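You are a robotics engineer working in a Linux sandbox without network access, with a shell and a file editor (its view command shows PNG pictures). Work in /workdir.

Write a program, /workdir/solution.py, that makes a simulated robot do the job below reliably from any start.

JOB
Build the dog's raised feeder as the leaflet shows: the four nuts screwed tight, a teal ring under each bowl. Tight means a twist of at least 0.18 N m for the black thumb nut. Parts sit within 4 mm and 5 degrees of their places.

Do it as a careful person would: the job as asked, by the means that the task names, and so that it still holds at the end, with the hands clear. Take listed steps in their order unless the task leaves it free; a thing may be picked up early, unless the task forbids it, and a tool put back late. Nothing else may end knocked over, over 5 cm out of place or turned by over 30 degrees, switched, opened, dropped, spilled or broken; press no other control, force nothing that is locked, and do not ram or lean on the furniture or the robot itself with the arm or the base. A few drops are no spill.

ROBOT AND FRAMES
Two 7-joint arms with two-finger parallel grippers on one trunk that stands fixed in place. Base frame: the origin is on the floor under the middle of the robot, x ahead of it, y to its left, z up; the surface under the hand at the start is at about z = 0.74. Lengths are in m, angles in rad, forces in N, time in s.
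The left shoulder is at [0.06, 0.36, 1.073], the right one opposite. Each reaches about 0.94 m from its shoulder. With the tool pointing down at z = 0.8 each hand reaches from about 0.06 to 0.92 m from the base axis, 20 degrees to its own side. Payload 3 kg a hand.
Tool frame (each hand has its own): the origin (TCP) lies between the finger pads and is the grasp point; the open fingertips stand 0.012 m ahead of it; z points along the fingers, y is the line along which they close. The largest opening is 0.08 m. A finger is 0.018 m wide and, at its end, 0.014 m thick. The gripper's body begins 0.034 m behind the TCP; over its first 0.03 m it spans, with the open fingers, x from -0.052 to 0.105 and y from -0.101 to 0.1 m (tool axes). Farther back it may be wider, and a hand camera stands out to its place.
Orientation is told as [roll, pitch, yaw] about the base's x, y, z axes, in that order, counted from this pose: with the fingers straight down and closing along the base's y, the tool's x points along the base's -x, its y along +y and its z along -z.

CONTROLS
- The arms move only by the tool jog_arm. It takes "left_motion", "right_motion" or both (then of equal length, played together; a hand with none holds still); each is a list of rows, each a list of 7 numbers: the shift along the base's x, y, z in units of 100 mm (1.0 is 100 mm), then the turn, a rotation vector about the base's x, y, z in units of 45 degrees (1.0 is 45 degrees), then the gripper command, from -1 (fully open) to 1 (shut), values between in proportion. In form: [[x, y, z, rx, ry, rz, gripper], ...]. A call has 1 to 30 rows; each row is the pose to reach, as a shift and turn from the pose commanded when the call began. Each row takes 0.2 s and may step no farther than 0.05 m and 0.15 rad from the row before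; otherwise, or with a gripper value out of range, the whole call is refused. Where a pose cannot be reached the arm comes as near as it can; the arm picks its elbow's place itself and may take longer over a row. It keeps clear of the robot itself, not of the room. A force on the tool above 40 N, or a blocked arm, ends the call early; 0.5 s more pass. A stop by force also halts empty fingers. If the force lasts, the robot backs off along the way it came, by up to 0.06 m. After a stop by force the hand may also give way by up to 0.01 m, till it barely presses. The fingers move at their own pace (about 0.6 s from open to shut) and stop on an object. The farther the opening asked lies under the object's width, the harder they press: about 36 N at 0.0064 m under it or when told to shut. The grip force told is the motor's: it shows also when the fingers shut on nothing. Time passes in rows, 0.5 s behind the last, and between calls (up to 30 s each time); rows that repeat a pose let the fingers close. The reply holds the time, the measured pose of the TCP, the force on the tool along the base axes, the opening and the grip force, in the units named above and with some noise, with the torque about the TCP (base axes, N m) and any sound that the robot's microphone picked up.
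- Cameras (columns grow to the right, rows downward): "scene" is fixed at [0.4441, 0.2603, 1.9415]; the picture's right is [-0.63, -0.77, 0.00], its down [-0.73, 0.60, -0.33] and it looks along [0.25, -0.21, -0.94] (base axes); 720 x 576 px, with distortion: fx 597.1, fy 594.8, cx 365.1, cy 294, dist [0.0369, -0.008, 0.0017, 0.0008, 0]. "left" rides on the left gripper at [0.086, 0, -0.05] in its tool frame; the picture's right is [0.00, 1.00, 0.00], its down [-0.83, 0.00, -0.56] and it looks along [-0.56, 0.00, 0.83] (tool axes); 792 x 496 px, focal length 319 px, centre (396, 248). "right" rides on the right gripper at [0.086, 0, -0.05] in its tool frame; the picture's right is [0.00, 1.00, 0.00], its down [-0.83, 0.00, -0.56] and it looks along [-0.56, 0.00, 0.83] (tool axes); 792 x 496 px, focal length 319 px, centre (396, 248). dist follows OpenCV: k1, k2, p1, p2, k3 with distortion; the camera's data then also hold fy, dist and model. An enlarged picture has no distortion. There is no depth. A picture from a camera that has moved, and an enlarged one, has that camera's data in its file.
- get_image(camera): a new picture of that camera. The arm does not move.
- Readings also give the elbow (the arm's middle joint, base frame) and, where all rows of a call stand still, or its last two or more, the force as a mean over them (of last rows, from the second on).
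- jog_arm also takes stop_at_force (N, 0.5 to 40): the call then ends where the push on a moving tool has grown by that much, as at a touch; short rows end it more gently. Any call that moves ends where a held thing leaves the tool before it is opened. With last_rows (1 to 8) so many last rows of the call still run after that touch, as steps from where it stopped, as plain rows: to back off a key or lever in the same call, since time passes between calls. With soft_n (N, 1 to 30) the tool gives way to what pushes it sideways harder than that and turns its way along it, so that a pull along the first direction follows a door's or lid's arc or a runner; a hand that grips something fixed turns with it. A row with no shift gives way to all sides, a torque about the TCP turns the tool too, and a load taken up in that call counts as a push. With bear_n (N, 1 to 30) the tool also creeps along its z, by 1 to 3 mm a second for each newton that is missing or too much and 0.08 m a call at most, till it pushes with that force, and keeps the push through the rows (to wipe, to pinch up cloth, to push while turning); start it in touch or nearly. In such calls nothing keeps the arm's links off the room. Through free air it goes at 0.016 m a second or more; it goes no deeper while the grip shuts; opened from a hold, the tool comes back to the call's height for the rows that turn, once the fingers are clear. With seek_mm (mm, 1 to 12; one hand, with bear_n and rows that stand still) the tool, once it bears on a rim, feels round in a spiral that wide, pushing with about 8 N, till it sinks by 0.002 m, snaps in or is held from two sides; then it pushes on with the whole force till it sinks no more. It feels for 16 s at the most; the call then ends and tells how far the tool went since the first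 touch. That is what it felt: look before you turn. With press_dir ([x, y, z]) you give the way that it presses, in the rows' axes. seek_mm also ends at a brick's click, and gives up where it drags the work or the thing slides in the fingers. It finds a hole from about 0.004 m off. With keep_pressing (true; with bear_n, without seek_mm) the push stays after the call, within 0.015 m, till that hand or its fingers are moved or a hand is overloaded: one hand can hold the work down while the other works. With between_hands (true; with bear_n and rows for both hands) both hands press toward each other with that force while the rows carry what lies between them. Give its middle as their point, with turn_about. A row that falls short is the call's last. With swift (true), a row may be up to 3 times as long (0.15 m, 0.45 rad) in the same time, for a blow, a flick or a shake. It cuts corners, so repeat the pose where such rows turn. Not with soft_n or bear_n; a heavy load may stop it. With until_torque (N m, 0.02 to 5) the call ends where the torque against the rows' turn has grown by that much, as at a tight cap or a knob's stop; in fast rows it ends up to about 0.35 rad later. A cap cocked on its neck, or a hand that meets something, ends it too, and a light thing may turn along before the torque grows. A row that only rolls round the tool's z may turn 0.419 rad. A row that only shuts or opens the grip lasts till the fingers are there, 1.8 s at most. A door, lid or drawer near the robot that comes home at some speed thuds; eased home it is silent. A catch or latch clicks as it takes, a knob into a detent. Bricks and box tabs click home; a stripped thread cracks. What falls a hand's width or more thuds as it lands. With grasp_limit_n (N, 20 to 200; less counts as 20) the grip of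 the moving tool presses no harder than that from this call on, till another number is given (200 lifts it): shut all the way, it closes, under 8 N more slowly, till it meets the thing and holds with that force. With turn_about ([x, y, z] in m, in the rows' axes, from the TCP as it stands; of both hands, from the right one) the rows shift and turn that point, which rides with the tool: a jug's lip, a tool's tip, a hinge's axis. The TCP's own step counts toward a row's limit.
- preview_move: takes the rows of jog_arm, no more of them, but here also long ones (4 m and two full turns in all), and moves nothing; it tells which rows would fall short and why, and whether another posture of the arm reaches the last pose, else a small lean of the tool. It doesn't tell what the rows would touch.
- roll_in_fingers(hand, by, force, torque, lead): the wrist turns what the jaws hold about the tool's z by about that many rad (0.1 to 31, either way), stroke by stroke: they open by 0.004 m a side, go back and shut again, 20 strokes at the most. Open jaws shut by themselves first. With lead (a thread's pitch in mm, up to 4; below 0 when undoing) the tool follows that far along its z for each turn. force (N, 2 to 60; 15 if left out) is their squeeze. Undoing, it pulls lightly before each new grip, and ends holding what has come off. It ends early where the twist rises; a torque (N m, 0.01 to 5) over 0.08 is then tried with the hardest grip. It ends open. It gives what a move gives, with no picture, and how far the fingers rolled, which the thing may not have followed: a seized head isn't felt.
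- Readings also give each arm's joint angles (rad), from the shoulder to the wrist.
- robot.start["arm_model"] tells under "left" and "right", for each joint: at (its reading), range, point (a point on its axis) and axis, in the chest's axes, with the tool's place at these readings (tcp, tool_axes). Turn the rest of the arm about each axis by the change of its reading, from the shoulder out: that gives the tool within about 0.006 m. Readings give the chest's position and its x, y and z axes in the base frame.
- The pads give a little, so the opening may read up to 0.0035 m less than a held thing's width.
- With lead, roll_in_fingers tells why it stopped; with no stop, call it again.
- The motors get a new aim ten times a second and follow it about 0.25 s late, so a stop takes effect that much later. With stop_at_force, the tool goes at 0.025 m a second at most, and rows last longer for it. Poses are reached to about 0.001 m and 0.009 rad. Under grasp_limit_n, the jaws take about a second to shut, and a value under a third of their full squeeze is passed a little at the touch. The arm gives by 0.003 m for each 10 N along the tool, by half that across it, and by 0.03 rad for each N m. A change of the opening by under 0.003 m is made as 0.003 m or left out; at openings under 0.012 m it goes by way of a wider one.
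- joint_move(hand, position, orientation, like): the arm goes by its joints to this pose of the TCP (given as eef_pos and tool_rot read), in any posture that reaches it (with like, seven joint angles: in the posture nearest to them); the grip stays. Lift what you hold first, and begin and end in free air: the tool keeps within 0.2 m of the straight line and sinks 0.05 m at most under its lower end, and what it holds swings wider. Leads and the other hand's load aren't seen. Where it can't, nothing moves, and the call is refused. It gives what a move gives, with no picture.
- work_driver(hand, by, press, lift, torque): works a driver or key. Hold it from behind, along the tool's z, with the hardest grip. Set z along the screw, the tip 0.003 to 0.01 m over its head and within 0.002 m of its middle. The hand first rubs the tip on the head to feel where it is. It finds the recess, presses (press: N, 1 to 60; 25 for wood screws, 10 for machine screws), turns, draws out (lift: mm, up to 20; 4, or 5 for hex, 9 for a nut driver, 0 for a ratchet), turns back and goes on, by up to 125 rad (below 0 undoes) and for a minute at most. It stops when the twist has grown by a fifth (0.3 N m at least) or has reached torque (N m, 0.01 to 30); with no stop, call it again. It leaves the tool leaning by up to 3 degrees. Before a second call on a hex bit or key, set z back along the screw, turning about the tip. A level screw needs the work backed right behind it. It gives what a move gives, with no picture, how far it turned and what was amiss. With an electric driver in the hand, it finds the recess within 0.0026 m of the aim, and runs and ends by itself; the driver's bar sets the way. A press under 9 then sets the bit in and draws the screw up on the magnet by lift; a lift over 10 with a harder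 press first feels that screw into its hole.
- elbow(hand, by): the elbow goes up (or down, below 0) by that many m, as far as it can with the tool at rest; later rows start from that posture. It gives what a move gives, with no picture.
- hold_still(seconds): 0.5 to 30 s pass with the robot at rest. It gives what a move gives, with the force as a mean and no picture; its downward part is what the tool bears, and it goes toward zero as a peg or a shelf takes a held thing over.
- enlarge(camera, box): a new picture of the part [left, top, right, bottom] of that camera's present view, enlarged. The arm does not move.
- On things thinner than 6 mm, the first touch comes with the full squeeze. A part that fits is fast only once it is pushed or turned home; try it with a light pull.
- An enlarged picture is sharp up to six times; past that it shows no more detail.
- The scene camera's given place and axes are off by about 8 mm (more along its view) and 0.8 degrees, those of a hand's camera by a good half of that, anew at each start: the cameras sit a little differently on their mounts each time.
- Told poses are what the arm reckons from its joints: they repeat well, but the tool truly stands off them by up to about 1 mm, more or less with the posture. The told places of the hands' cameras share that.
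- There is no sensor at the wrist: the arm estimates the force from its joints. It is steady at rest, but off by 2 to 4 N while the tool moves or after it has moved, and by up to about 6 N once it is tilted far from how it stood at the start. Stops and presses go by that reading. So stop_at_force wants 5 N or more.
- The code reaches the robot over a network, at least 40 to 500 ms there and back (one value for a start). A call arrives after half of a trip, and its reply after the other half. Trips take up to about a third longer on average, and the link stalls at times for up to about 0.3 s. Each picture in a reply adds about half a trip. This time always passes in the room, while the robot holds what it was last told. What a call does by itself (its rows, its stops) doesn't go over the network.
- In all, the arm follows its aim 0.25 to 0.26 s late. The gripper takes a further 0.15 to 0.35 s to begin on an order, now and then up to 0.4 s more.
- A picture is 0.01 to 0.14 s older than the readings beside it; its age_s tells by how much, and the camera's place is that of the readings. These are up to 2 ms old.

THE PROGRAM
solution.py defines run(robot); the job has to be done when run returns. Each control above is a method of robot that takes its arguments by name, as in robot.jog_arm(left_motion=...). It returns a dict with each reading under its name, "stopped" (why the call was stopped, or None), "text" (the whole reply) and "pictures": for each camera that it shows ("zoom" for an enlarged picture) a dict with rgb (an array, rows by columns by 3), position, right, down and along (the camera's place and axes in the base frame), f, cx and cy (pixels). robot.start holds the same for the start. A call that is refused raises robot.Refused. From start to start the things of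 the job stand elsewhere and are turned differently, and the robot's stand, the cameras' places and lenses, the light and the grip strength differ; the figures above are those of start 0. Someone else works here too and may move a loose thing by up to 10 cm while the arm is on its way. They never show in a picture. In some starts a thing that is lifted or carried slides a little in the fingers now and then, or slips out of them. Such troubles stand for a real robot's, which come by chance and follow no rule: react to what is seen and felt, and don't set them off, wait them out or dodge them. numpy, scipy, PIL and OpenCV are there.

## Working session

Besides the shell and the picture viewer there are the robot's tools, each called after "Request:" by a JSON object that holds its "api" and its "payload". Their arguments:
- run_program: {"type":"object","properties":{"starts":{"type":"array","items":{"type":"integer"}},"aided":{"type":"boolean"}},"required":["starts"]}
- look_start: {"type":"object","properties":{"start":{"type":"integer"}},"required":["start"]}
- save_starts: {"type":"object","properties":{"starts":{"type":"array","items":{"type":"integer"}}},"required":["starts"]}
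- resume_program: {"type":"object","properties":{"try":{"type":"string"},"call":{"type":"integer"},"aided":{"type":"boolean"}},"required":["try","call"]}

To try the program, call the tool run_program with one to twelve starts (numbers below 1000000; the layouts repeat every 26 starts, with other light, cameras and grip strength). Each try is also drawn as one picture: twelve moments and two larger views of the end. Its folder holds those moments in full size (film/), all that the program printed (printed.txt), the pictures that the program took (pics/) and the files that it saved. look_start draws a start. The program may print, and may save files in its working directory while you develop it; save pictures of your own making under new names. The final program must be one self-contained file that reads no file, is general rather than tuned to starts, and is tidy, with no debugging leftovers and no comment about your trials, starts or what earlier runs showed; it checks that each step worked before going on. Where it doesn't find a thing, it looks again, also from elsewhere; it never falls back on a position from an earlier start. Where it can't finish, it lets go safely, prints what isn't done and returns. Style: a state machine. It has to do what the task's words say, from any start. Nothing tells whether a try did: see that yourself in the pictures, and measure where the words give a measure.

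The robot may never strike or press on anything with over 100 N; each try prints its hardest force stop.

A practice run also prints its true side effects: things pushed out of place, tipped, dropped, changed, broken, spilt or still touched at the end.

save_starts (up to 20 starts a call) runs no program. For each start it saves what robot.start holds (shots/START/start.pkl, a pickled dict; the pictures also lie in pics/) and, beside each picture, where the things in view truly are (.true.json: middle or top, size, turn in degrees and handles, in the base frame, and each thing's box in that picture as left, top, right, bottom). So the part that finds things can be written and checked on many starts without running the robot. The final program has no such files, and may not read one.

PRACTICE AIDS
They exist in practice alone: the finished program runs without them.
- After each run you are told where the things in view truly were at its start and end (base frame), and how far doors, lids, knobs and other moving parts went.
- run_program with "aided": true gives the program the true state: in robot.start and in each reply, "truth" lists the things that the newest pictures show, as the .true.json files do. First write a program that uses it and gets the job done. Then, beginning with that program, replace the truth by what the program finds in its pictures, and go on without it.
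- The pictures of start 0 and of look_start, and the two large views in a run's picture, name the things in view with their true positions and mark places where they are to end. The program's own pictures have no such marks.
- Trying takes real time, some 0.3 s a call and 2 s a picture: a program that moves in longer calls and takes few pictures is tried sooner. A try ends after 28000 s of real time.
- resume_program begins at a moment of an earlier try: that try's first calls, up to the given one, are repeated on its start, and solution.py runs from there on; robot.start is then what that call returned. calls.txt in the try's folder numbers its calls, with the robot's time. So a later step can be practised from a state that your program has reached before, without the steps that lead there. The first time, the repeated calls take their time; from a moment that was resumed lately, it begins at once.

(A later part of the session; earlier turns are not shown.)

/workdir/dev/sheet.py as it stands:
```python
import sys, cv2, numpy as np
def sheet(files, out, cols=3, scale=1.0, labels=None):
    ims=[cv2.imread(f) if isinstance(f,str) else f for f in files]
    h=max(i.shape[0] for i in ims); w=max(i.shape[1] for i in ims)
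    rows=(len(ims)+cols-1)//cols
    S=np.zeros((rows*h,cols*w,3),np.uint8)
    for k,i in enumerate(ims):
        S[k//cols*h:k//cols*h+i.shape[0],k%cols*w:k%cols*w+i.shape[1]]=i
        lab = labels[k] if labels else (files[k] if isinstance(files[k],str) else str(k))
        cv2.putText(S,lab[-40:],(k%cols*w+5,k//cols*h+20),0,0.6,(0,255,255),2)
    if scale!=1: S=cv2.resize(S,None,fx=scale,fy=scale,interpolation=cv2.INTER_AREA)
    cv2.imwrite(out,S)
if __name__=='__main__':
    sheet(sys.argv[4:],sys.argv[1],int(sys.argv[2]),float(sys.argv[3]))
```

View /workdir/dev/s1.png

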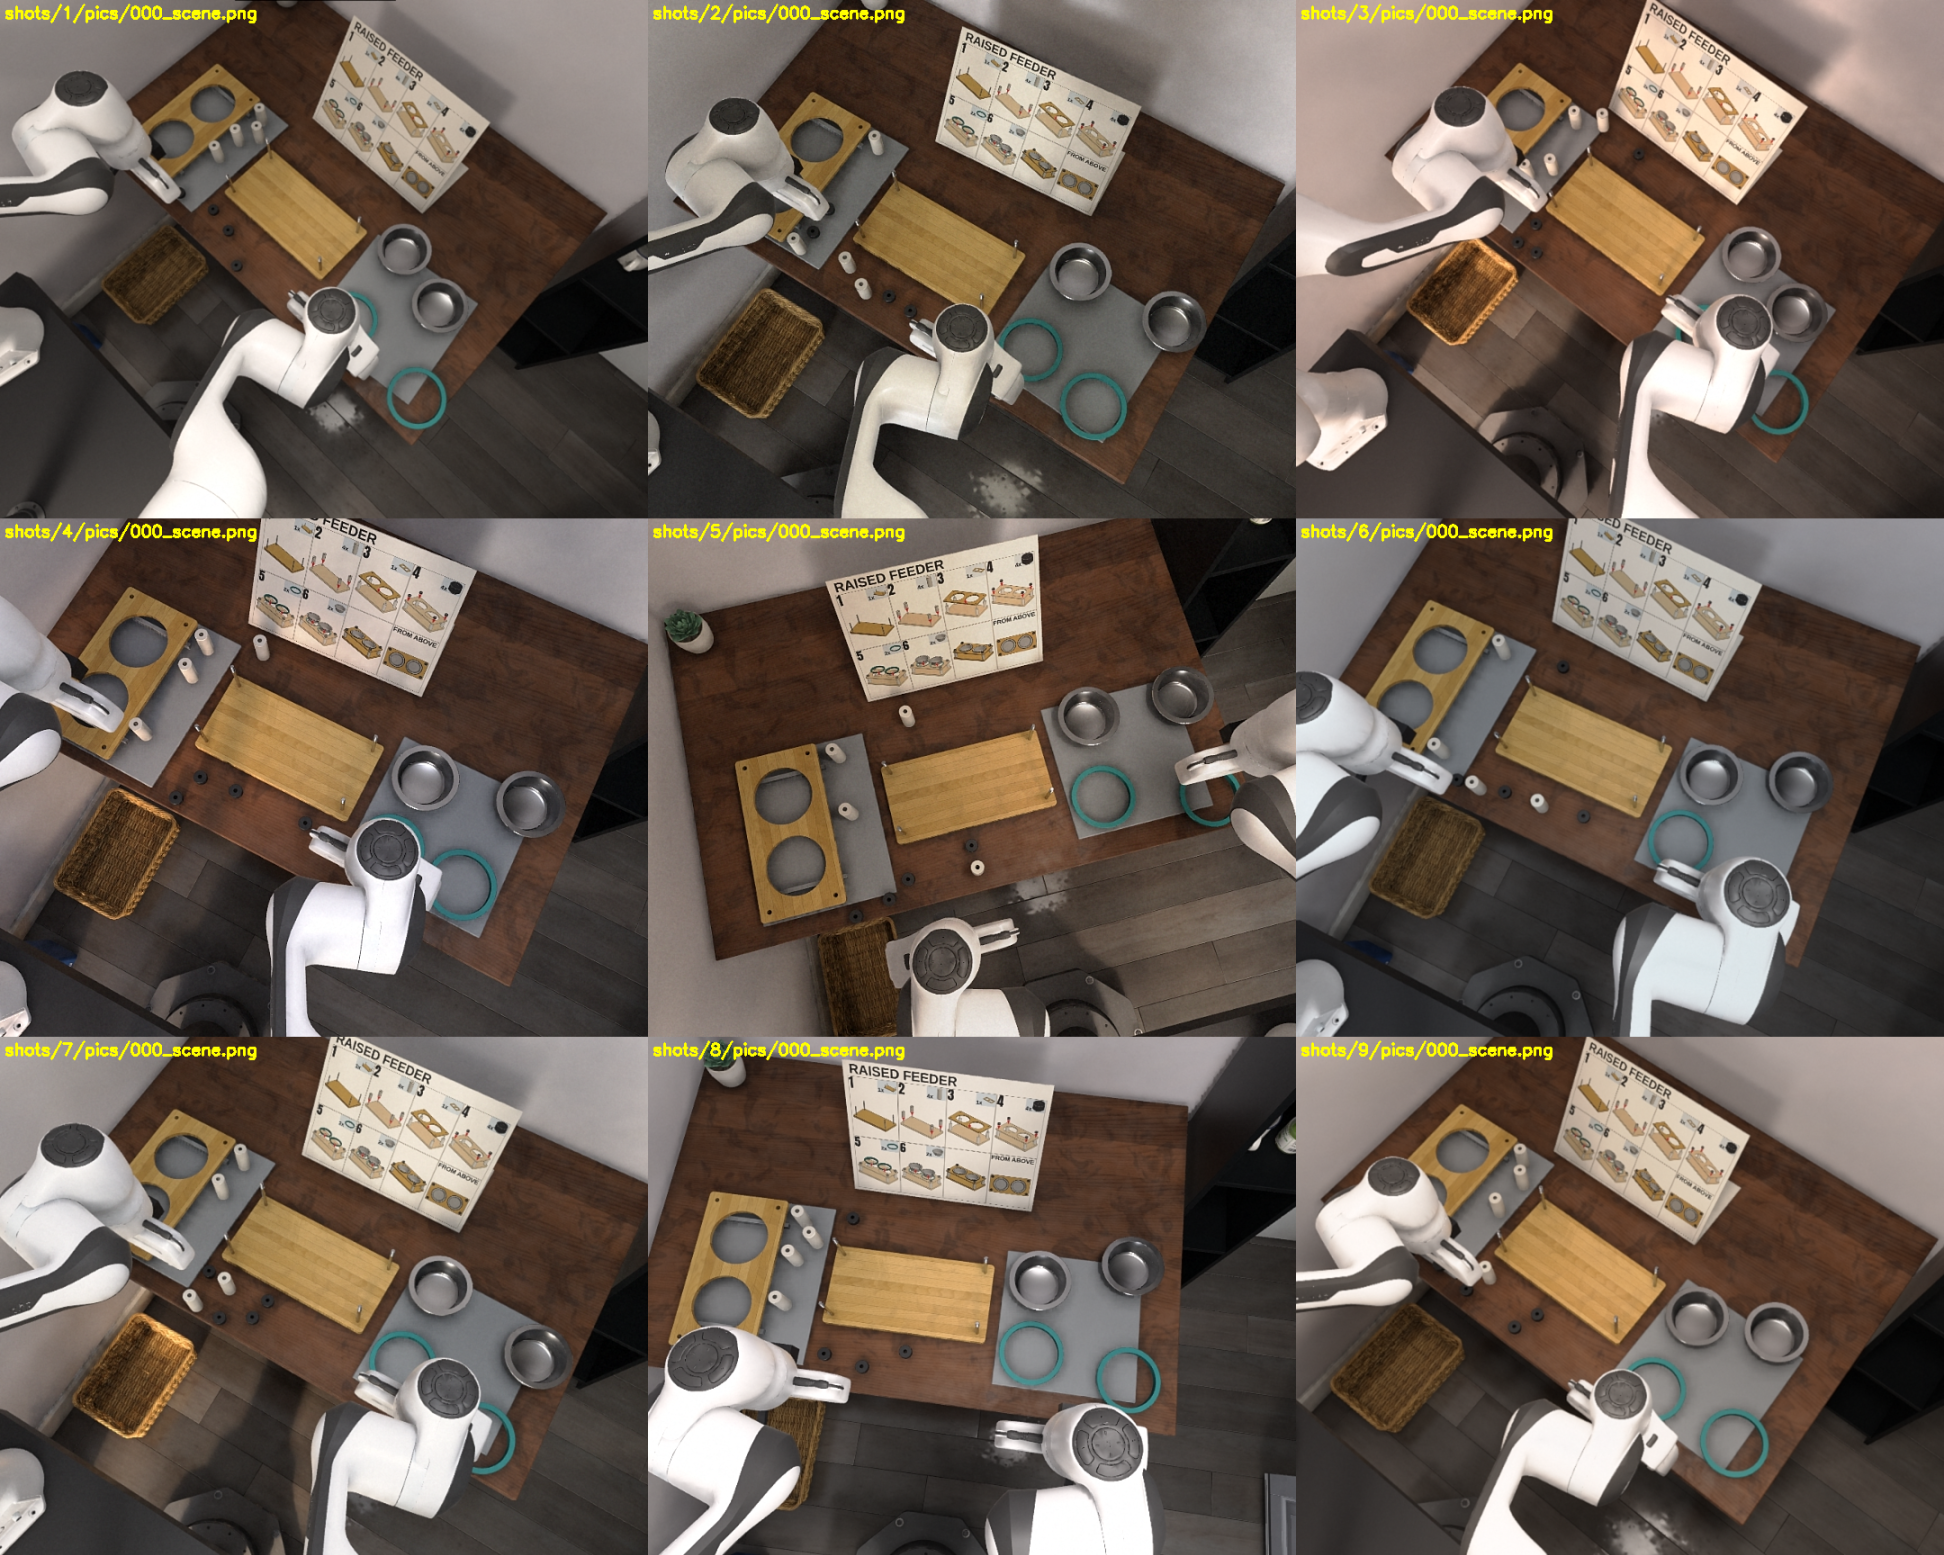

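View /workdir/dev/s2.png

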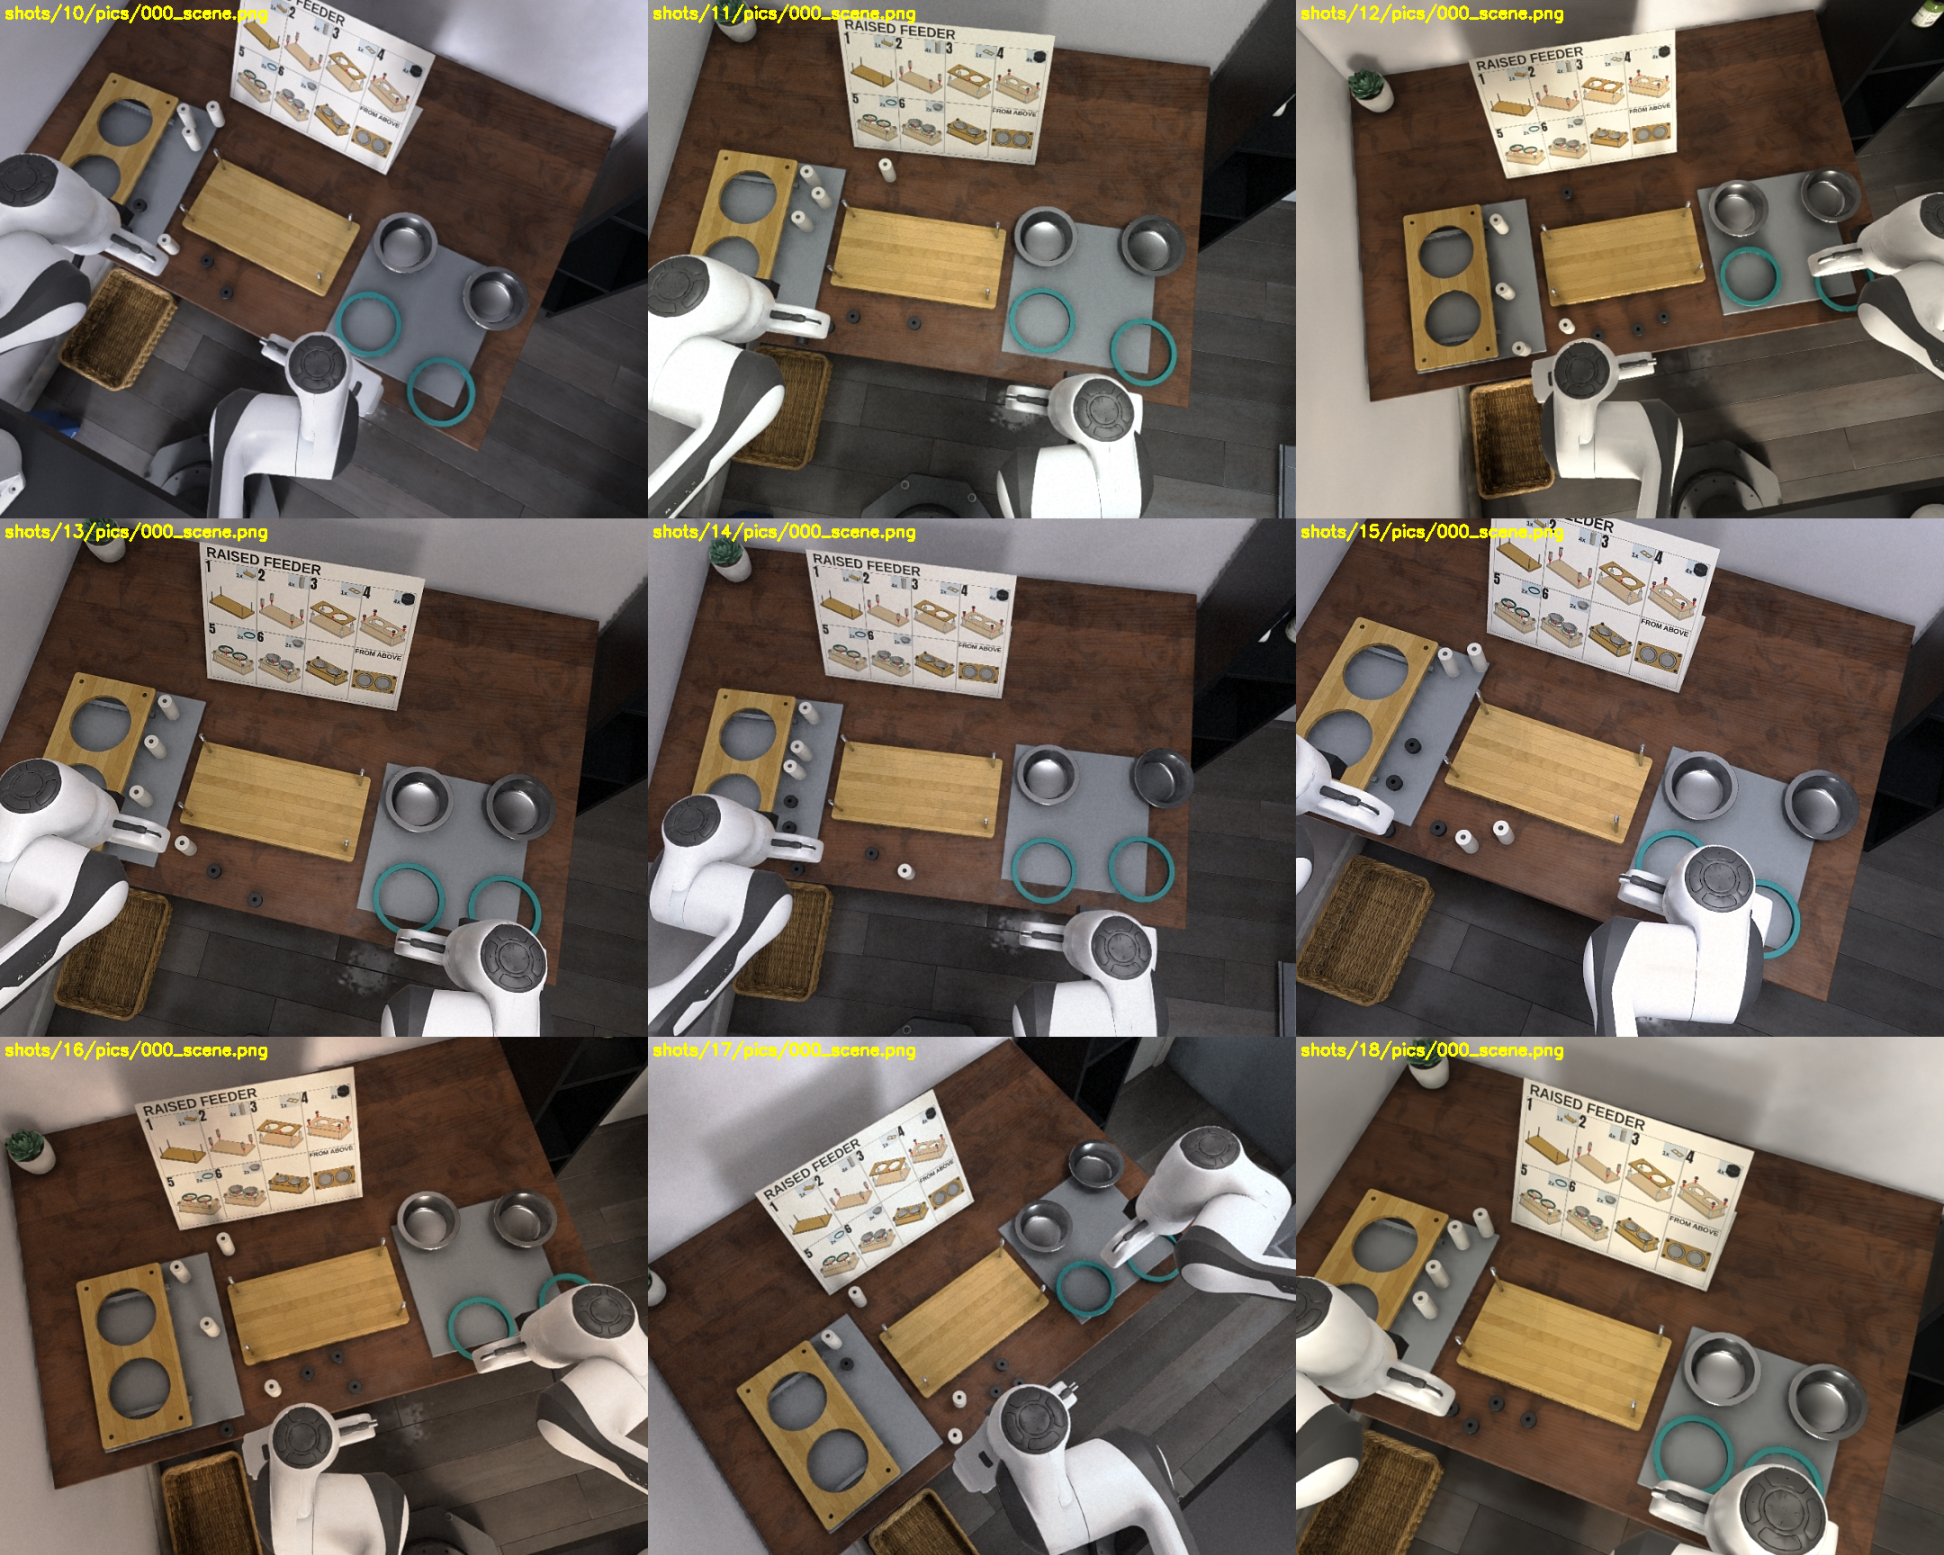

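```bash
cd /workdir; cat > dev/truth.py <<'E'
import json
def truth(s):
    T={}
    for c in ['scene','left','right']:
        for t in json.load(open(f'/workdir/shots/{s}/pics/000_{c}.true.json'))['things']:
            T[(t['name'],tuple(t['centre']))]=t
    return [T[k] for k in sorted(T)]
E
cd dev; python3 - <<'E'
from truth import *
import pickle, numpy as np
for s in range(26):
    T=truth(s)
    st=pickle.load(open(f'/workdir/shots/{s}/start.pkl','rb'))
    g=lambda n:[t for t in T if t['name']==n]
    f=lambda n:' '.join('(%.3f %.3f%s)'%(t['centre'][0],t['centre'][1],'' if t['tilt']==0 else ' t%d'%t['tilt']) for t in g(n))
    print(s,'base',f('feeder base'),g('feeder base')[0]['yaw'],g('feeder base')[0]['foot_top_z'],'top',f('feeder top'),g('feeder top')[0]['yaw'], 'L',st['left_eef_pos'],'R',st['right_eef_pos'])
    print('    legs',f('white leg'),'nuts',f('black thumb nut'))
    print('    rings',f('teal ring'),'bowls',f('small steel bowl'), [t['name'] for t in T if t['name'] not in ('feeder base','feeder top','white leg','black thumb nut','teal ring','small steel bowl','grey bowl board','grey parts board')])
E
```

```text
0 base (0.765 0.085) -90.0 [0.74, 0.859] top (0.763 0.483) 0.0 L [0.4942, 0.1839, 1.0326] R [0.6527, -0.2194, 1.054]
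    legs (0.554 0.305) (0.708 0.343) (0.903 0.350) (0.911 0.233) nuts (0.566 0.234) (0.621 0.142) (0.631 0.226) (0.794 0.352)
    rings (0.605 -0.254) (0.646 -0.444 t6) bowls (0.846 -0.197) (0.851 -0.407) []
1 base (0.765 0.085) -90.0 [0.74, 0.859] top (0.763 0.483) 0.0 L [0.541, 0.2577, 1.0416] R [0.5584, -0.2379, 0.9844]
    legs (0.740 0.353) (0.813 0.350) (0.858 0.315) (0.903 0.350) nuts (0.556 0.090) (0.593 0.347) (0.608 0.177) (0.622 0.249)
    rings (0.622 -0.456 t5) (0.650 -0.215) bowls (0.821 -0.355) (0.872 -0.199) []
2 base (0.765 0.035) -90.0 [0.74, 0.859] top (0.763 0.433) 0.0 L [0.604, 0.2425, 1.0856] R [0.5136, -0.2088, 1.0703]
    legs (0.589 0.118) (0.596 0.304) (0.621 0.184) (0.903 0.300) nuts (0.605 0.006) (0.609 0.066) (0.643 0.300) (0.709 0.305)
    rings (0.637 -0.438) (0.671 -0.264) bowls (0.872 -0.271) (0.879 -0.496) []
3 base (0.765 0.135) -90.0 [0.74, 0.859] top (0.763 0.533) 0.0 L [0.6181, 0.3065, 1.0325] R [0.6094, -0.1817, 1.0395]
    legs (0.720 0.405) (0.768 0.365) (0.903 0.400) (0.940 0.341) nuts (0.568 0.310) (0.576 0.258) (0.631 0.306) (0.934 0.221)
    rings (0.642 -0.393 t6) (0.665 -0.182) bowls (0.827 -0.311) (0.876 -0.154) []
4 base (0.765 0.085) -90.0 [0.74, 0.859] top (0.746 0.489) -1.0 L [0.5938, 0.3462, 1.0839] R [0.5821, -0.1769, 1.0077]
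    legs (0.651 0.370) (0.809 0.349) (0.882 0.352) (0.930 0.240) nuts (0.560 0.241) (0.621 0.219) (0.629 0.139) (0.635 -0.021)
    rings (0.667 -0.353) (0.667 -0.197) bowls (0.823 -0.197) (0.870 -0.405) []
5 base (0.765 0.135) -90.0 [0.74, 0.859] top (0.763 0.533) 0.0 L [0.4612, 0.2315, 1.0221] R [0.6255, -0.271, 1.0796]
    legs (0.583 0.160) (0.768 0.399) (0.903 0.400) (0.951 0.229) nuts (0.550 0.434) (0.568 0.358 t9) (0.598 0.310) (0.634 0.160)
    rings (0.613 -0.376 t5) (0.667 -0.147) bowls (0.840 -0.376) (0.845 -0.161) []
6 base (0.765 0.085) -90.0 [0.74, 0.859] top (0.762 0.495) -1.0 L [0.5358, 0.2643, 1.0846] R [0.5561, -0.2743, 1.0662]
    legs (0.587 0.256) (0.610 0.112) (0.626 0.368) (0.901 0.361) nuts (0.582 0.306) (0.604 0.200) (0.628 0.017) (0.929 0.220)
    rings (0.611 -0.403 t6) (0.667 -0.197) bowls (0.823 -0.197) (0.889 -0.375) []
7 base (0.765 0.085) -90.0 [0.74, 0.859] top (0.763 0.483) 0.0 L [0.5465, 0.259, 1.0693] R [0.5209, -0.2582, 1.0155]
    legs (0.554 0.251) (0.623 0.210) (0.813 0.350) (0.903 0.350) nuts (0.554 0.187) (0.590 0.126) (0.632 0.267) (0.639 0.118)
    rings (0.605 -0.404 t6) (0.661 -0.201) bowls (0.804 -0.431) (0.843 -0.192) []
8 base (0.765 0.085) -90.0 [0.74, 0.859] top (0.763 0.483) 0.0 L [0.5134, 0.1924, 1.0771] R [0.4802, -0.2265, 1.0919]
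    legs (0.705 0.355) (0.810 0.351) (0.858 0.315) (0.903 0.350) nuts (0.590 0.161) (0.607 0.246) (0.634 0.074) (0.928 0.244)
    rings (0.637 -0.409 t7) (0.667 -0.197) bowls (0.823 -0.197) (0.883 -0.395) []
9 base (0.765 0.085) -90.0 [0.74, 0.859] top (0.754 0.494) 3.0 L [0.5354, 0.1993, 1.0547] R [0.4865, -0.2507, 1.0301]
    legs (0.626 0.234) (0.766 0.326) (0.856 0.330) (0.900 0.367) nuts (0.570 0.110) (0.572 0.253) (0.579 0.339) (0.623 0.089)
    rings (0.642 -0.214) (0.655 -0.413) bowls (0.823 -0.197) (0.896 -0.351) []
10 base (0.765 0.085) -90.0 [0.74, 0.859] top (0.753 0.498) 4.0 L [0.5501, 0.2106, 1.0653] R [0.5212, -0.1746, 0.9849]
    legs (0.622 0.258) (0.860 0.337) (0.902 0.375) (0.937 0.320) nuts (0.586 0.099) (0.604 0.365) (0.629 0.172) (0.672 0.369)
    rings (0.608 -0.400 t6) (0.665 -0.206) bowls (0.829 -0.418) (0.854 -0.200) []
11 base (0.765 0.085) -90.0 [0.74, 0.859] top (0.763 0.483) 0.0 L [0.555, 0.2451, 1.0736] R [0.4965, -0.2309, 0.9942]
    legs (0.799 0.345) (0.858 0.315) (0.903 0.350) (0.948 0.188) nuts (0.552 0.300 t90) (0.586 0.252) (0.615 0.202) (0.620 0.071)
    rings (0.634 -0.413 t6) (0.667 -0.197) bowls (0.843 -0.180) (0.857 -0.408) []
12 base (0.765 0.185) -90.0 [0.74, 0.859] top (0.763 0.583) 0.0 L [0.506, 0.2747, 0.9979] R [0.6223, -0.2263, 0.9967]
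    legs (0.589 0.437) (0.622 0.333) (0.722 0.457) (0.881 0.452) nuts (0.591 0.178) (0.591 0.270) (0.609 0.116) (0.941 0.289)
    rings (0.621 -0.305 t6) (0.667 -0.097) bowls (0.819 -0.312) (0.823 -0.097) []
13 base (0.765 0.085) -90.0 [0.74, 0.859] top (0.763 0.483) 0.0 L [0.5971, 0.2866, 1.0024] R [0.5327, -0.2788, 0.9981]
    legs (0.630 0.232) (0.706 0.346) (0.813 0.350) (0.903 0.350) nuts (0.558 0.355) (0.560 0.075) (0.597 0.169) (0.652 0.355)
    rings (0.630 -0.216) (0.648 -0.400) bowls (0.823 -0.197) (0.852 -0.394) []
14 base (0.815 0.085) -90.0 [0.74, 0.859] top (0.813 0.483) 0.0 L [0.6254, 0.2888, 0.9859] R [0.537, -0.2518, 1.011]
    legs (0.628 0.079) (0.818 0.356) (0.863 0.350) (0.953 0.350) nuts (0.607 0.317) (0.659 0.163) (0.693 0.350) (0.751 0.359)
    rings (0.669 -0.210) (0.698 -0.415) bowls (0.873 -0.197) (0.896 -0.442 t10) []
15 base (0.765 0.085) -90.0 [0.74, 0.859] top (0.763 0.483) 0.0 L [0.5177, 0.2677, 1.0831] R [0.5535, -0.2307, 1.0015]
    legs (0.582 0.170) (0.620 0.115) (0.903 0.350) (0.932 0.302) nuts (0.557 0.325) (0.591 0.238) (0.643 0.350) (0.723 0.350)
    rings (0.631 -0.371) (0.667 -0.197) bowls (0.823 -0.197) (0.862 -0.416) []
16 base (0.765 0.135) -90.0 [0.74, 0.859] top (0.763 0.533) 0.0 L [0.4796, 0.2167, 1.0008] R [0.5289, -0.1652, 1.0087]
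    legs (0.611 0.269) (0.768 0.365) (0.903 0.400) (0.943 0.294) nuts (0.557 0.381) (0.572 0.106) (0.626 0.193) (0.642 0.124)
    rings (0.620 -0.184) (0.621 -0.386 t5) bowls (0.824 -0.346) (0.874 -0.144) []
17 base (0.765 0.085) -90.0 [0.74, 0.859] top (0.763 0.483) 0.0 L [0.4952, 0.2004, 1.093] R [0.6175, -0.203, 1.0636]
    legs (0.571 0.263) (0.626 0.209) (0.903 0.350) (0.954 0.248) nuts (0.573 0.083) (0.592 0.134) (0.630 0.085) (0.844 0.356)
    rings (0.612 -0.370) (0.649 -0.183) bowls (0.823 -0.197) (0.872 -0.409) []
18 base (0.765 0.035) -90.0 [0.74, 0.859] top (0.766 0.448) 0.0 L [0.5544, 0.1704, 1.0618] R [0.5345, -0.304, 1.0779]
    legs (0.751 0.307) (0.816 0.314) (0.906 0.314) (0.948 0.281) nuts (0.579 0.138) (0.595 0.185) (0.624 0.047) (0.632 0.113)
    rings (0.667 -0.403) (0.667 -0.247) bowls (0.823 -0.247) (0.830 -0.435) []
19 base (0.765 0.085) -90.0 [0.74, 0.859] top (0.763 0.483) 0.0 L [0.5327, 0.2812, 1.0887] R [0.6467, -0.218, 1.0486]
    legs (0.602 0.238) (0.626 0.131) (0.890 0.348) (0.916 0.241) nuts (0.543 0.126) (0.549 0.302 t90) (0.600 0.081) (0.792 0.356)
    rings (0.613 -0.434 t5) (0.613 -0.228) bowls (0.818 -0.397) (0.823 -0.197) []
20 base (0.765 0.185) -90.0 [0.74, 0.859] top (0.759 0.587) 0.0 L [0.4887, 0.2625, 0.9949] R [0.5981, -0.2013, 1.0295]
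    legs (0.549 0.355 t90) (0.600 0.326) (0.900 0.455) (0.944 0.308) nuts (0.593 0.443) (0.605 0.240) (0.668 0.468) (0.925 0.256)
    rings (0.667 -0.253) (0.667 -0.097) bowls (0.823 -0.136) (0.858 -0.341 t10) []
21 base (0.765 0.085) -90.0 [0.74, 0.859] top (0.763 0.483) 0.0 L [0.4832, 0.2269, 1.0577] R [0.5341, -0.3031, 0.9936]
    legs (0.618 0.305) (0.701 0.345) (0.768 0.315) (0.903 0.350) nuts (0.555 0.292) (0.600 0.083) (0.609 0.151) (0.609 0.230)
    rings (0.665 -0.432 t7) (0.675 -0.245) bowls (0.853 -0.199) (0.877 -0.406) []
22 base (0.765 0.085) -90.0 [0.74, 0.859] top (0.763 0.483) 0.0 L [0.5983, 0.2557, 1.0793] R [0.6324, -0.2427, 1.0732]
    legs (0.740 0.349) (0.813 0.350) (0.915 0.360) (0.933 0.301) nuts (0.601 0.247) (0.607 0.156) (0.637 0.091) (0.643 0.350)
    rings (0.650 -0.384) (0.667 -0.197) bowls (0.831 -0.262) (0.832 -0.440 t10) []
23 base (0.765 0.185) -90.0 [0.74, 0.859] top (0.775 0.588) -1.0 L [0.4802, 0.2555, 1.0601] R [0.4935, -0.2235, 1.0896]
    legs (0.552 0.150) (0.628 0.328) (0.823 0.455) (0.913 0.453) nuts (0.556 0.448) (0.598 0.211) (0.636 0.458) (0.733 0.456)
    rings (0.656 -0.279) (0.656 -0.123) bowls (0.834 -0.118) (0.844 -0.322) []
24 base (0.765 0.085) -90.0 [0.74, 0.859] top (0.774 0.498) -2.0 L [0.5517, 0.2806, 1.0041] R [0.6264, -0.2465, 0.9962]
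    legs (0.772 0.330) (0.843 0.351) (0.909 0.359) (0.944 0.225) nuts (0.563 0.099) (0.614 0.211) (0.618 0.076) (0.626 0.359)
    rings (0.604 -0.414 t5) (0.667 -0.197) bowls (0.812 -0.405) (0.850 -0.194) []
25 base (0.765 0.085) -90.0 [0.74, 0.859] top (0.740 0.502) -1.0 L [0.5617, 0.2231, 1.0581] R [0.6378, -0.2665, 1.0672]
    legs (0.621 0.104) (0.787 0.368) (0.875 0.379) (0.923 0.242) nuts (0.585 0.375) (0.616 0.194) (0.623 0.253) (0.918 0.323)
    rings (0.634 -0.439 t5) (0.667 -0.197) bowls (0.823 -0.197) (0.842 -0.386) []
```

```bash
cd /workdir; cat > solution.py <<'E'
import numpy as np
def run(robot):
    print(robot.start['text'])
    print(type(robot), [a for a in dir(robot) if not a.startswith('_')])
    r=robot.enlarge(camera='scene', box=[95,45,345,295])
    print(r['text']); print({k:(v if k!='rgb' else v.shape) for k,v in r['pictures']['zoom'].items()})
    r=robot.enlarge(camera='scene', box=[100,130,220,250])
    r=robot.enlarge(camera='scene', box=[190,50,310,170])
    r=robot.enlarge(camera='scene', box=[140,180,260,300])
    r=robot.enlarge(camera='scene', box=[220,120,340,240])
    r=robot.enlarge(camera='left', box=[400,160,600,420])
    print(r['text']); print({k:(v if k!='rgb' else v.shape) for k,v in r['pictures']['zoom'].items()})
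    r=robot.enlarge(camera='left', box=[330,180,462,262])
    print(r['text']); print({k:(v if k!='rgb' else v.shape) for k,v in r['pictures']['zoom'].items()})
    r=robot.enlarge(camera='right', box=[340,230,560,340])
    r=robot.jog_arm(left_motion=[[0.4*k/2,0.1*k,0,0,0,0,-1] for k in range(1,6)])
    print(r['text']); print(r.keys(), r['pictures'].keys())
    r=robot.get_image(camera='left')
    print(r['text']); print(r.keys(), r['pictures'].keys())
    r=robot.preview_move(left_motion=[[4,0,-2,0,0,0,-1],[5,0,-2,0,0,0,-1]])
    print(r)
E
```

```text
(no output)
```

Request:
{"api": "run_program", "payload": {"starts": [0], "aided": true}}

```text
start 0: the program ran to its end; ended at 3 s after 11 calls; force stops 0; side effects: none; picture: runs/003_start0/film.png
truly, at the start (base frame, m): feeder base middle [0.765, 0.085, 0.8], turned -90.0 degrees; feeder top middle [0.763, 0.483, 0.767], turned 0.0 degrees; white leg middle [0.903, 0.35, 0.783], turned -180.0 degrees; white leg middle [0.911, 0.233, 0.775], turned 175.0 degrees; white leg middle [0.708, 0.343, 0.783], turned -98.0 degrees; white leg middle [0.554, 0.305, 0.775], turned -89.0 degrees; teal ring middle [0.605, -0.254, 0.755], turned 96.0 degrees; small steel bowl middle [0.846, -0.197, 0.772], turned -1.0 degrees; teal ring middle [0.646, -0.444, 0.754], turned -67.0 degrees; small steel bowl middle [0.851, -0.407, 0.772], turned 162.0 degrees; black thumb nut middle [0.566, 0.234, 0.75], turned 178.0 degrees; black thumb nut middle [0.621, 0.142, 0.75], turned 121.0 degrees; black thumb nut middle [0.794, 0.352, 0.758], turned -176.0 degrees; black thumb nut middle [0.631, 0.226, 0.75], turned 25.0 degrees; grey bowl board middle [0.745, -0.275, 0.744], turned -90.0 degrees
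truly, at the end (base frame, m): feeder base middle [0.765, 0.085, 0.8], turned -90.0 degrees; feeder top middle [0.763, 0.483, 0.767], turned 0.0 degrees; white leg middle [0.903, 0.35, 0.783], turned -180.0 degrees; white leg middle [0.911, 0.233, 0.775], turned 175.0 degrees; white leg middle [0.708, 0.343, 0.783], turned -98.0 degrees; white leg middle [0.554, 0.305, 0.775], turned -89.0 degrees; teal ring middle [0.605, -0.254, 0.755], turned 96.0 degrees; small steel bowl middle [0.846, -0.197, 0.772], turned -1.0 degrees; teal ring middle [0.646, -0.444, 0.754], turned -67.0 degrees; small steel bowl middle [0.851, -0.407, 0.772], turned 162.0 degrees; black thumb nut middle [0.566, 0.234, 0.75], turned 178.0 degrees; black thumb nut middle [0.621, 0.142, 0.75], turned 121.0 degrees; black thumb nut middle [0.794, 0.352, 0.758], turned -176.0 degrees; black thumb nut middle [0.631, 0.226, 0.75], turned 25.0 degrees; grey bowl board middle [0.745, -0.275, 0.744], turned -90.0 degrees; grey parts board middle [0.763, 0.435, 0.751], turned 0.0 degrees
reaches the last pose from here)', 'left hand would fall short': 'row 1, 2 (row 1: the arm is stretched; short by 0.153 m and 0.0 rad; no clear posture reaches the last pose from here)', 'truth': [{'name': 'feeder base', 'centre': [0.765, 0.085, 0.8], 'size': [0.36, 0.18, 0.119], 'yaw': -90.0, 'tilt': 0, 'foot_top_z': [0.74, 0.859]}, {'name': 'feeder top', 'centre': [0.763, 0.483, 0.767], 'size': [0.36, 0.18, 0.01], 'yaw': 0.0, 'tilt': 0, 'foot_top_z': [0.762, 0.772]}, {'name': 'white leg', 'centre': [0.903, 0.35, 0.783], 'size': [0.028, 0.027, 0.07], 'yaw': -180.0, 'tilt': 0, 'foot_top_z': [0.748, 0.818]}, {'name': 'white leg', 'centre': [0.911, 0.233, 0.775], 'size': [0.028, 0.027, 0.07], 'yaw': 175.0, 'tilt': 0, 'foot_top_z':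 [0.74, 0.81]}, {'name': 'white leg', 'centre': [0.708, 0.343, 0.783], 'size': [0.028, 0.027, 0.07], 'yaw': -98.0, 'tilt': 0, 'foot_top_z': [0.748, 0.818]}, {'name': 'white leg', 'centre': [0.554, 0.305, 0.775], 'size': [0.028, 0.027, 0.07], 'yaw': -89.0, 'tilt': 0, 'foot_top_z': [0.74, 0.81]}, {'name': 'teal ring', 'centre': [0.605, -0.254, 0.755], 'size': [0.14, 0.14, 0.015], 'yaw': 96.0, 'tilt': 0, 'foot_top_z': [0.748, 0.763]}, {'name': 'small steel bowl', 'centre': [0.846, -0.197, 0.772], 'size': [0.136, 0.136, 0.049], 'yaw': -1.0, 'tilt': 0, 'foot_top_z': [0.748, 0.797]}, {'name': 'teal ring', 'centre': [0.646, -0.444, 0.754], 'size': [0.14, 0.14, 0.015], 'yaw': -67.0, 'tilt': 6, 'foot_top_z': [0.737, 0.771]}, {'name': 'small steel bowl', 'centre': [0.851, -0.407, 0.772], 'size': [0.136, 0.136, 0.049], 'yaw': 162.0, 'tilt': 0, 'foot_top_z': [0.748, 0.797]}, {'name': 'black thumb nut', 'centre': [0.566, 0.234, 0.75], 'size': [0.028, 0.027, 0.02], 'yaw': 178.0, 'tilt': 0, 'foot_top_z': [0.74, 0.76]}, {'name': 'black thumb nut', 'centre': [0.621, 0.142, 0.75], 'size': [0.028, 0.027, 0.02], 'yaw': 121.0, 'tilt': 0, 'foot_top_z': [0.74, 0.76]}, {'name': 'black thumb nut', 'centre': [0.794, 0.352, 0.758], 'size': [0.028, 0.027, 0.02], 'yaw': -176.0, 'tilt': 0, 'foot_top_z': [0.748, 0.768]}, {'name': 'black thumb nut', 'centre': [0.631, 0.226, 0.75], 'size': [0.028, 0.027, 0.02], 'yaw': 25.0, 'tilt': 0, 'foot_top_z': [0.74, 0.76]}, {'name': 'grey bowl board', 'centre': [0.745, -0.275, 0.744], 'size': [0.31, 0.31, 0.008], 'yaw': -90.0, 'tilt': 0, 'foot_top_z': [0.74, 0.748]}, {'name': 'grey parts board', 'centre': [0.763, 0.435, 0.751], 'size': [0.37, 0.29, 0.022], 'yaw': 0.0, 'tilt': 0, 'foot_top_z': [0.74, 0.762]}], 'pictures': {}}
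```

```bash
cd /workdir; ls runs runs/003_start0 runs/003_start0/*/; cut -c1-600 runs/003_start0/printed.txt | head -150; cat runs/003_start0/calls.txt
```

```text
runs:
003_start0

runs/003_start0:
calls.txt
film
film.png
pics
printed.txt
solution.py

runs/003_start0/film/:
00_0s.png
01_0s.png
02_0s.png
03_0s.png
04_0s.png
05_0s.png
06_3s.png
07_3s.png
08_3s.png
09_3s.png
10_3s.png
11_3s.png

runs/003_start0/pics/:
000_left.json
000_left.png
000_right.json
000_right.png
000_scene.json
000_scene.png
001_zoom.json
001_zoom.png
002_zoom.json
002_zoom.png
003_zoom.json
003_zoom.png
004_zoom.json
004_zoom.png
005_zoom.json
005_zoom.png
006_zoom.json
006_zoom.png
007_zoom.json
007_zoom.png
008_zoom.json
008_zoom.png
010_left.json
010_left.png
clock: 0.0
left_eef_pos: [0.4942, 0.1839, 1.0326]
left_tool_rot: [-0.003, 0.0, 0.005]
left_contact_force: [0.0, 0.0, 0.0]
left_torque: [0.0, 0.0, 0.0]
left_width: 0.08
left_gripper_force: 0.0
left_joint angles: [0.276, -0.19, 0.106, 2.391, 0.028, 0.941, 0.368]
left_elbow: [0.077, 0.3458, 1.399]
right_eef_pos: [0.6527, -0.2194, 1.054]
right_tool_rot: [0.0, 0.0, 0.0]
right_contact_force: [0.0, 0.0, 0.0]
right_torque: [0.0, 0.0, 0.0]
right_width: 0.08
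right_gripper_force: 0.0
right_joint angles: [0.155, 0.199, 0.084, 1.857, -0.017, 1.087, 0.244]
right_elbow: [0.2, -0.3311, 1.3671]
chest position: [0.0001, 0.0, 1.073]
chest axes: [[1.0, 0.0, 0.0], [0.0, 1.0, 0.0], [0.0, 0.0, 1.0]]
<class '__main__.Robot'> ['Refused', 'start']
2.32 times; it has an f, cx and cy of its own
{'position': array([0.4441, 0.2603, 1.9415]), 'right': array([-0.6326, -0.7745,  0.    ]), 'down': array([-0.7319,  0.5978, -0.3271]), 'along': array([ 0.2534, -0.2069, -0.945 ]), 'f': 1382.5, 'cx': 693.9, 'cy': 576.2, 'age_s': 0.12, 'rgb': (579, 720, 3)}
1.91 times; it has an f, cx and cy of its own
{'position': array([0.4082, 0.1834, 1.0828]), 'right': array([-0.006 ,  1.    , -0.0022]), 'down': array([0.8264, 0.0062, 0.5632]), 'along': array([ 0.5632,  0.0015, -0.8264]), 'f': 607.9, 'cx': 197.6, 'cy': 167.9, 'age_s': 0.111, 'rgb': (496, 792, 3)}
6.00 times; it has an f, cx and cy of its own
{'position': array([0.4082, 0.1834, 1.0828]), 'right': array([-0.006 ,  1.    , -0.0022]), 'down': array([0.8264, 0.0062, 0.5632]), 'along': array([ 0.5632,  0.0015, -0.8264]), 'f': 1912.1, 'cx': 396.0, 'cy': 410.0, 'age_s': 0.127, 'rgb': (496, 792, 3)}
clock: 2.8
left_eef_pos: [0.5944, 0.2336, 1.0329]
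left_tool_rot: [-0.001, 0.0, 0.005]
left_contact_force: [-1.3, 0.0, -0.6]
left_torque: [-0.14, -0.08, -0.08]
left_width: 0.08
left_gripper_force: 0.1
left_joint angles: [0.201, 0.044, 0.03, 2.117, 0.002, 0.981, 0.236]
left_elbow: [0.154, 0.338, 1.3851]
right_eef_pos: [0.6526, -0.2194, 1.0541]
right_tool_rot: [0.0, 0.0, 0.0]
right_contact_force: [-0.8, 0.1, 1.3]
right_torque: [0.0, -0.09, 0.03]
right_width: 0.08
right_gripper_force: 0.1
right_joint angles: [0.155, 0.197, 0.084, 1.857, -0.017, 1.087, 0.244]
right_elbow: [0.2, -0.3311, 1.3671]
left joints allow a turn about the tool's z of: [3.84, -1.745]
chest position: [0.0, 0.0, 1.073]
chest axes: [[1.0, 0.0, 0.0001], [0.0, 1.0, 0.0], [-0.0001, 0.0, 1.0]]
dict_keys(['stopped', 'text', 'clock', 'left_eef_pos', 'left_tool_rot', 'left_contact_force', 'left_torque', 'left_width', 'left_gripper_force', 'left_joint angles', 'left_elbow', 'right_eef_pos', 'right_tool_rot', 'right_contact_force', 'right_torque', 'right_width', 'right_gripper_force', 'right_joint angles', 'right_elbow', "left joints allow a turn about the tool's z of", 'chest position', 'chest axes', 'truth', 'pictures']) dict_keys([])
taken
dict_keys(['stopped', 'text', 'taken', 'truth', 'pictures']) dict_keys(['left'])
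{'stopped': None, 'text': 'left hand would fall short: row 1, 2 (row 1: the arm is stretched; short by 0.153 m and 0.0 rad; no clear posture reaches the last pose from here)', 'left hand would fall short': 'row 1, 2 (row 1: the arm is stretched; short by 0.153 m and 0.0 rad; no clear posture reaches the last pose from here)', 'truth': [{'name': 'feeder base', 'centre': [0.765, 0.085, 0.8], 'size': [0.36, 0.18, 0.119], 'yaw': -90.0, 'tilt': 0, 'foot_top_z': [0.74, 0.859]}, {'name': 'feeder top', 'centre': [0.763, 0.483, 0.767], 'size': [0.36, 0.18, 0.01], 'yaw': 0.0, 'tilt': 0, 'foot_top_z': [0
1 0.1 s enlarge
2 0.2 s enlarge
3 0.4 s enlarge
4 0.5 s enlarge
5 0.7 s enlarge
6 0.8 s enlarge
7 1.0 s enlarge
8 1.1 s enlarge
9 2.8 s jog_arm
10 2.9 s get_image
11 3.0 s preview_move
```

View /workdir/runs/003_start0/film.png

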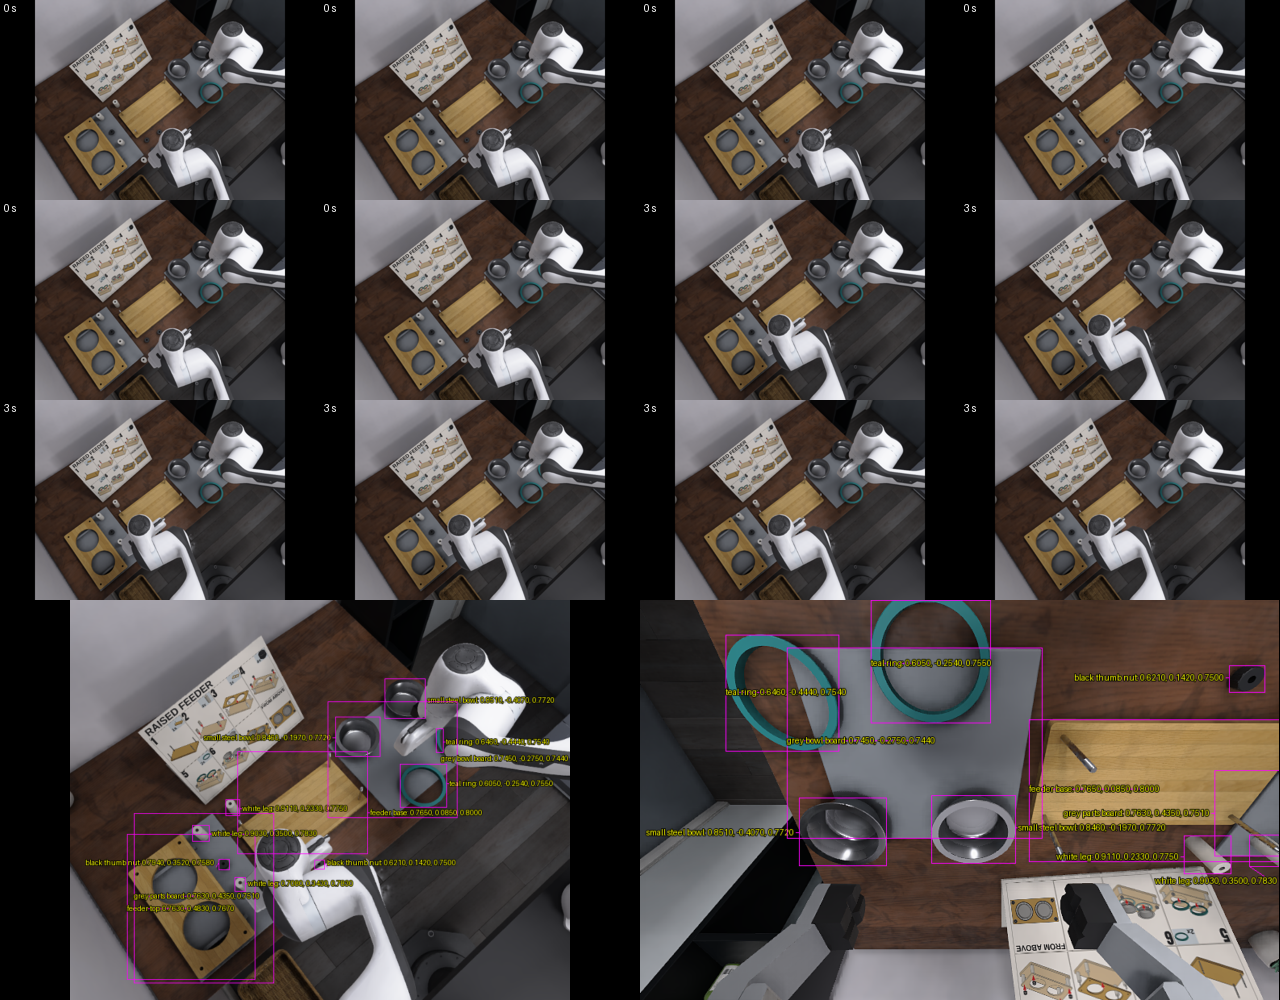

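```bash
cd /workdir; python3 dev/sheet.py dev/s1.png 2 1 runs/003_start0/pics/00[1-5]_zoom.png;  python3 dev/sheet.py dev/s2.png 2 1 runs/003_start0/pics/00[6-8]_zoom.png runs/003_start0/pics/010_left.png
```

```text
(no output)
```

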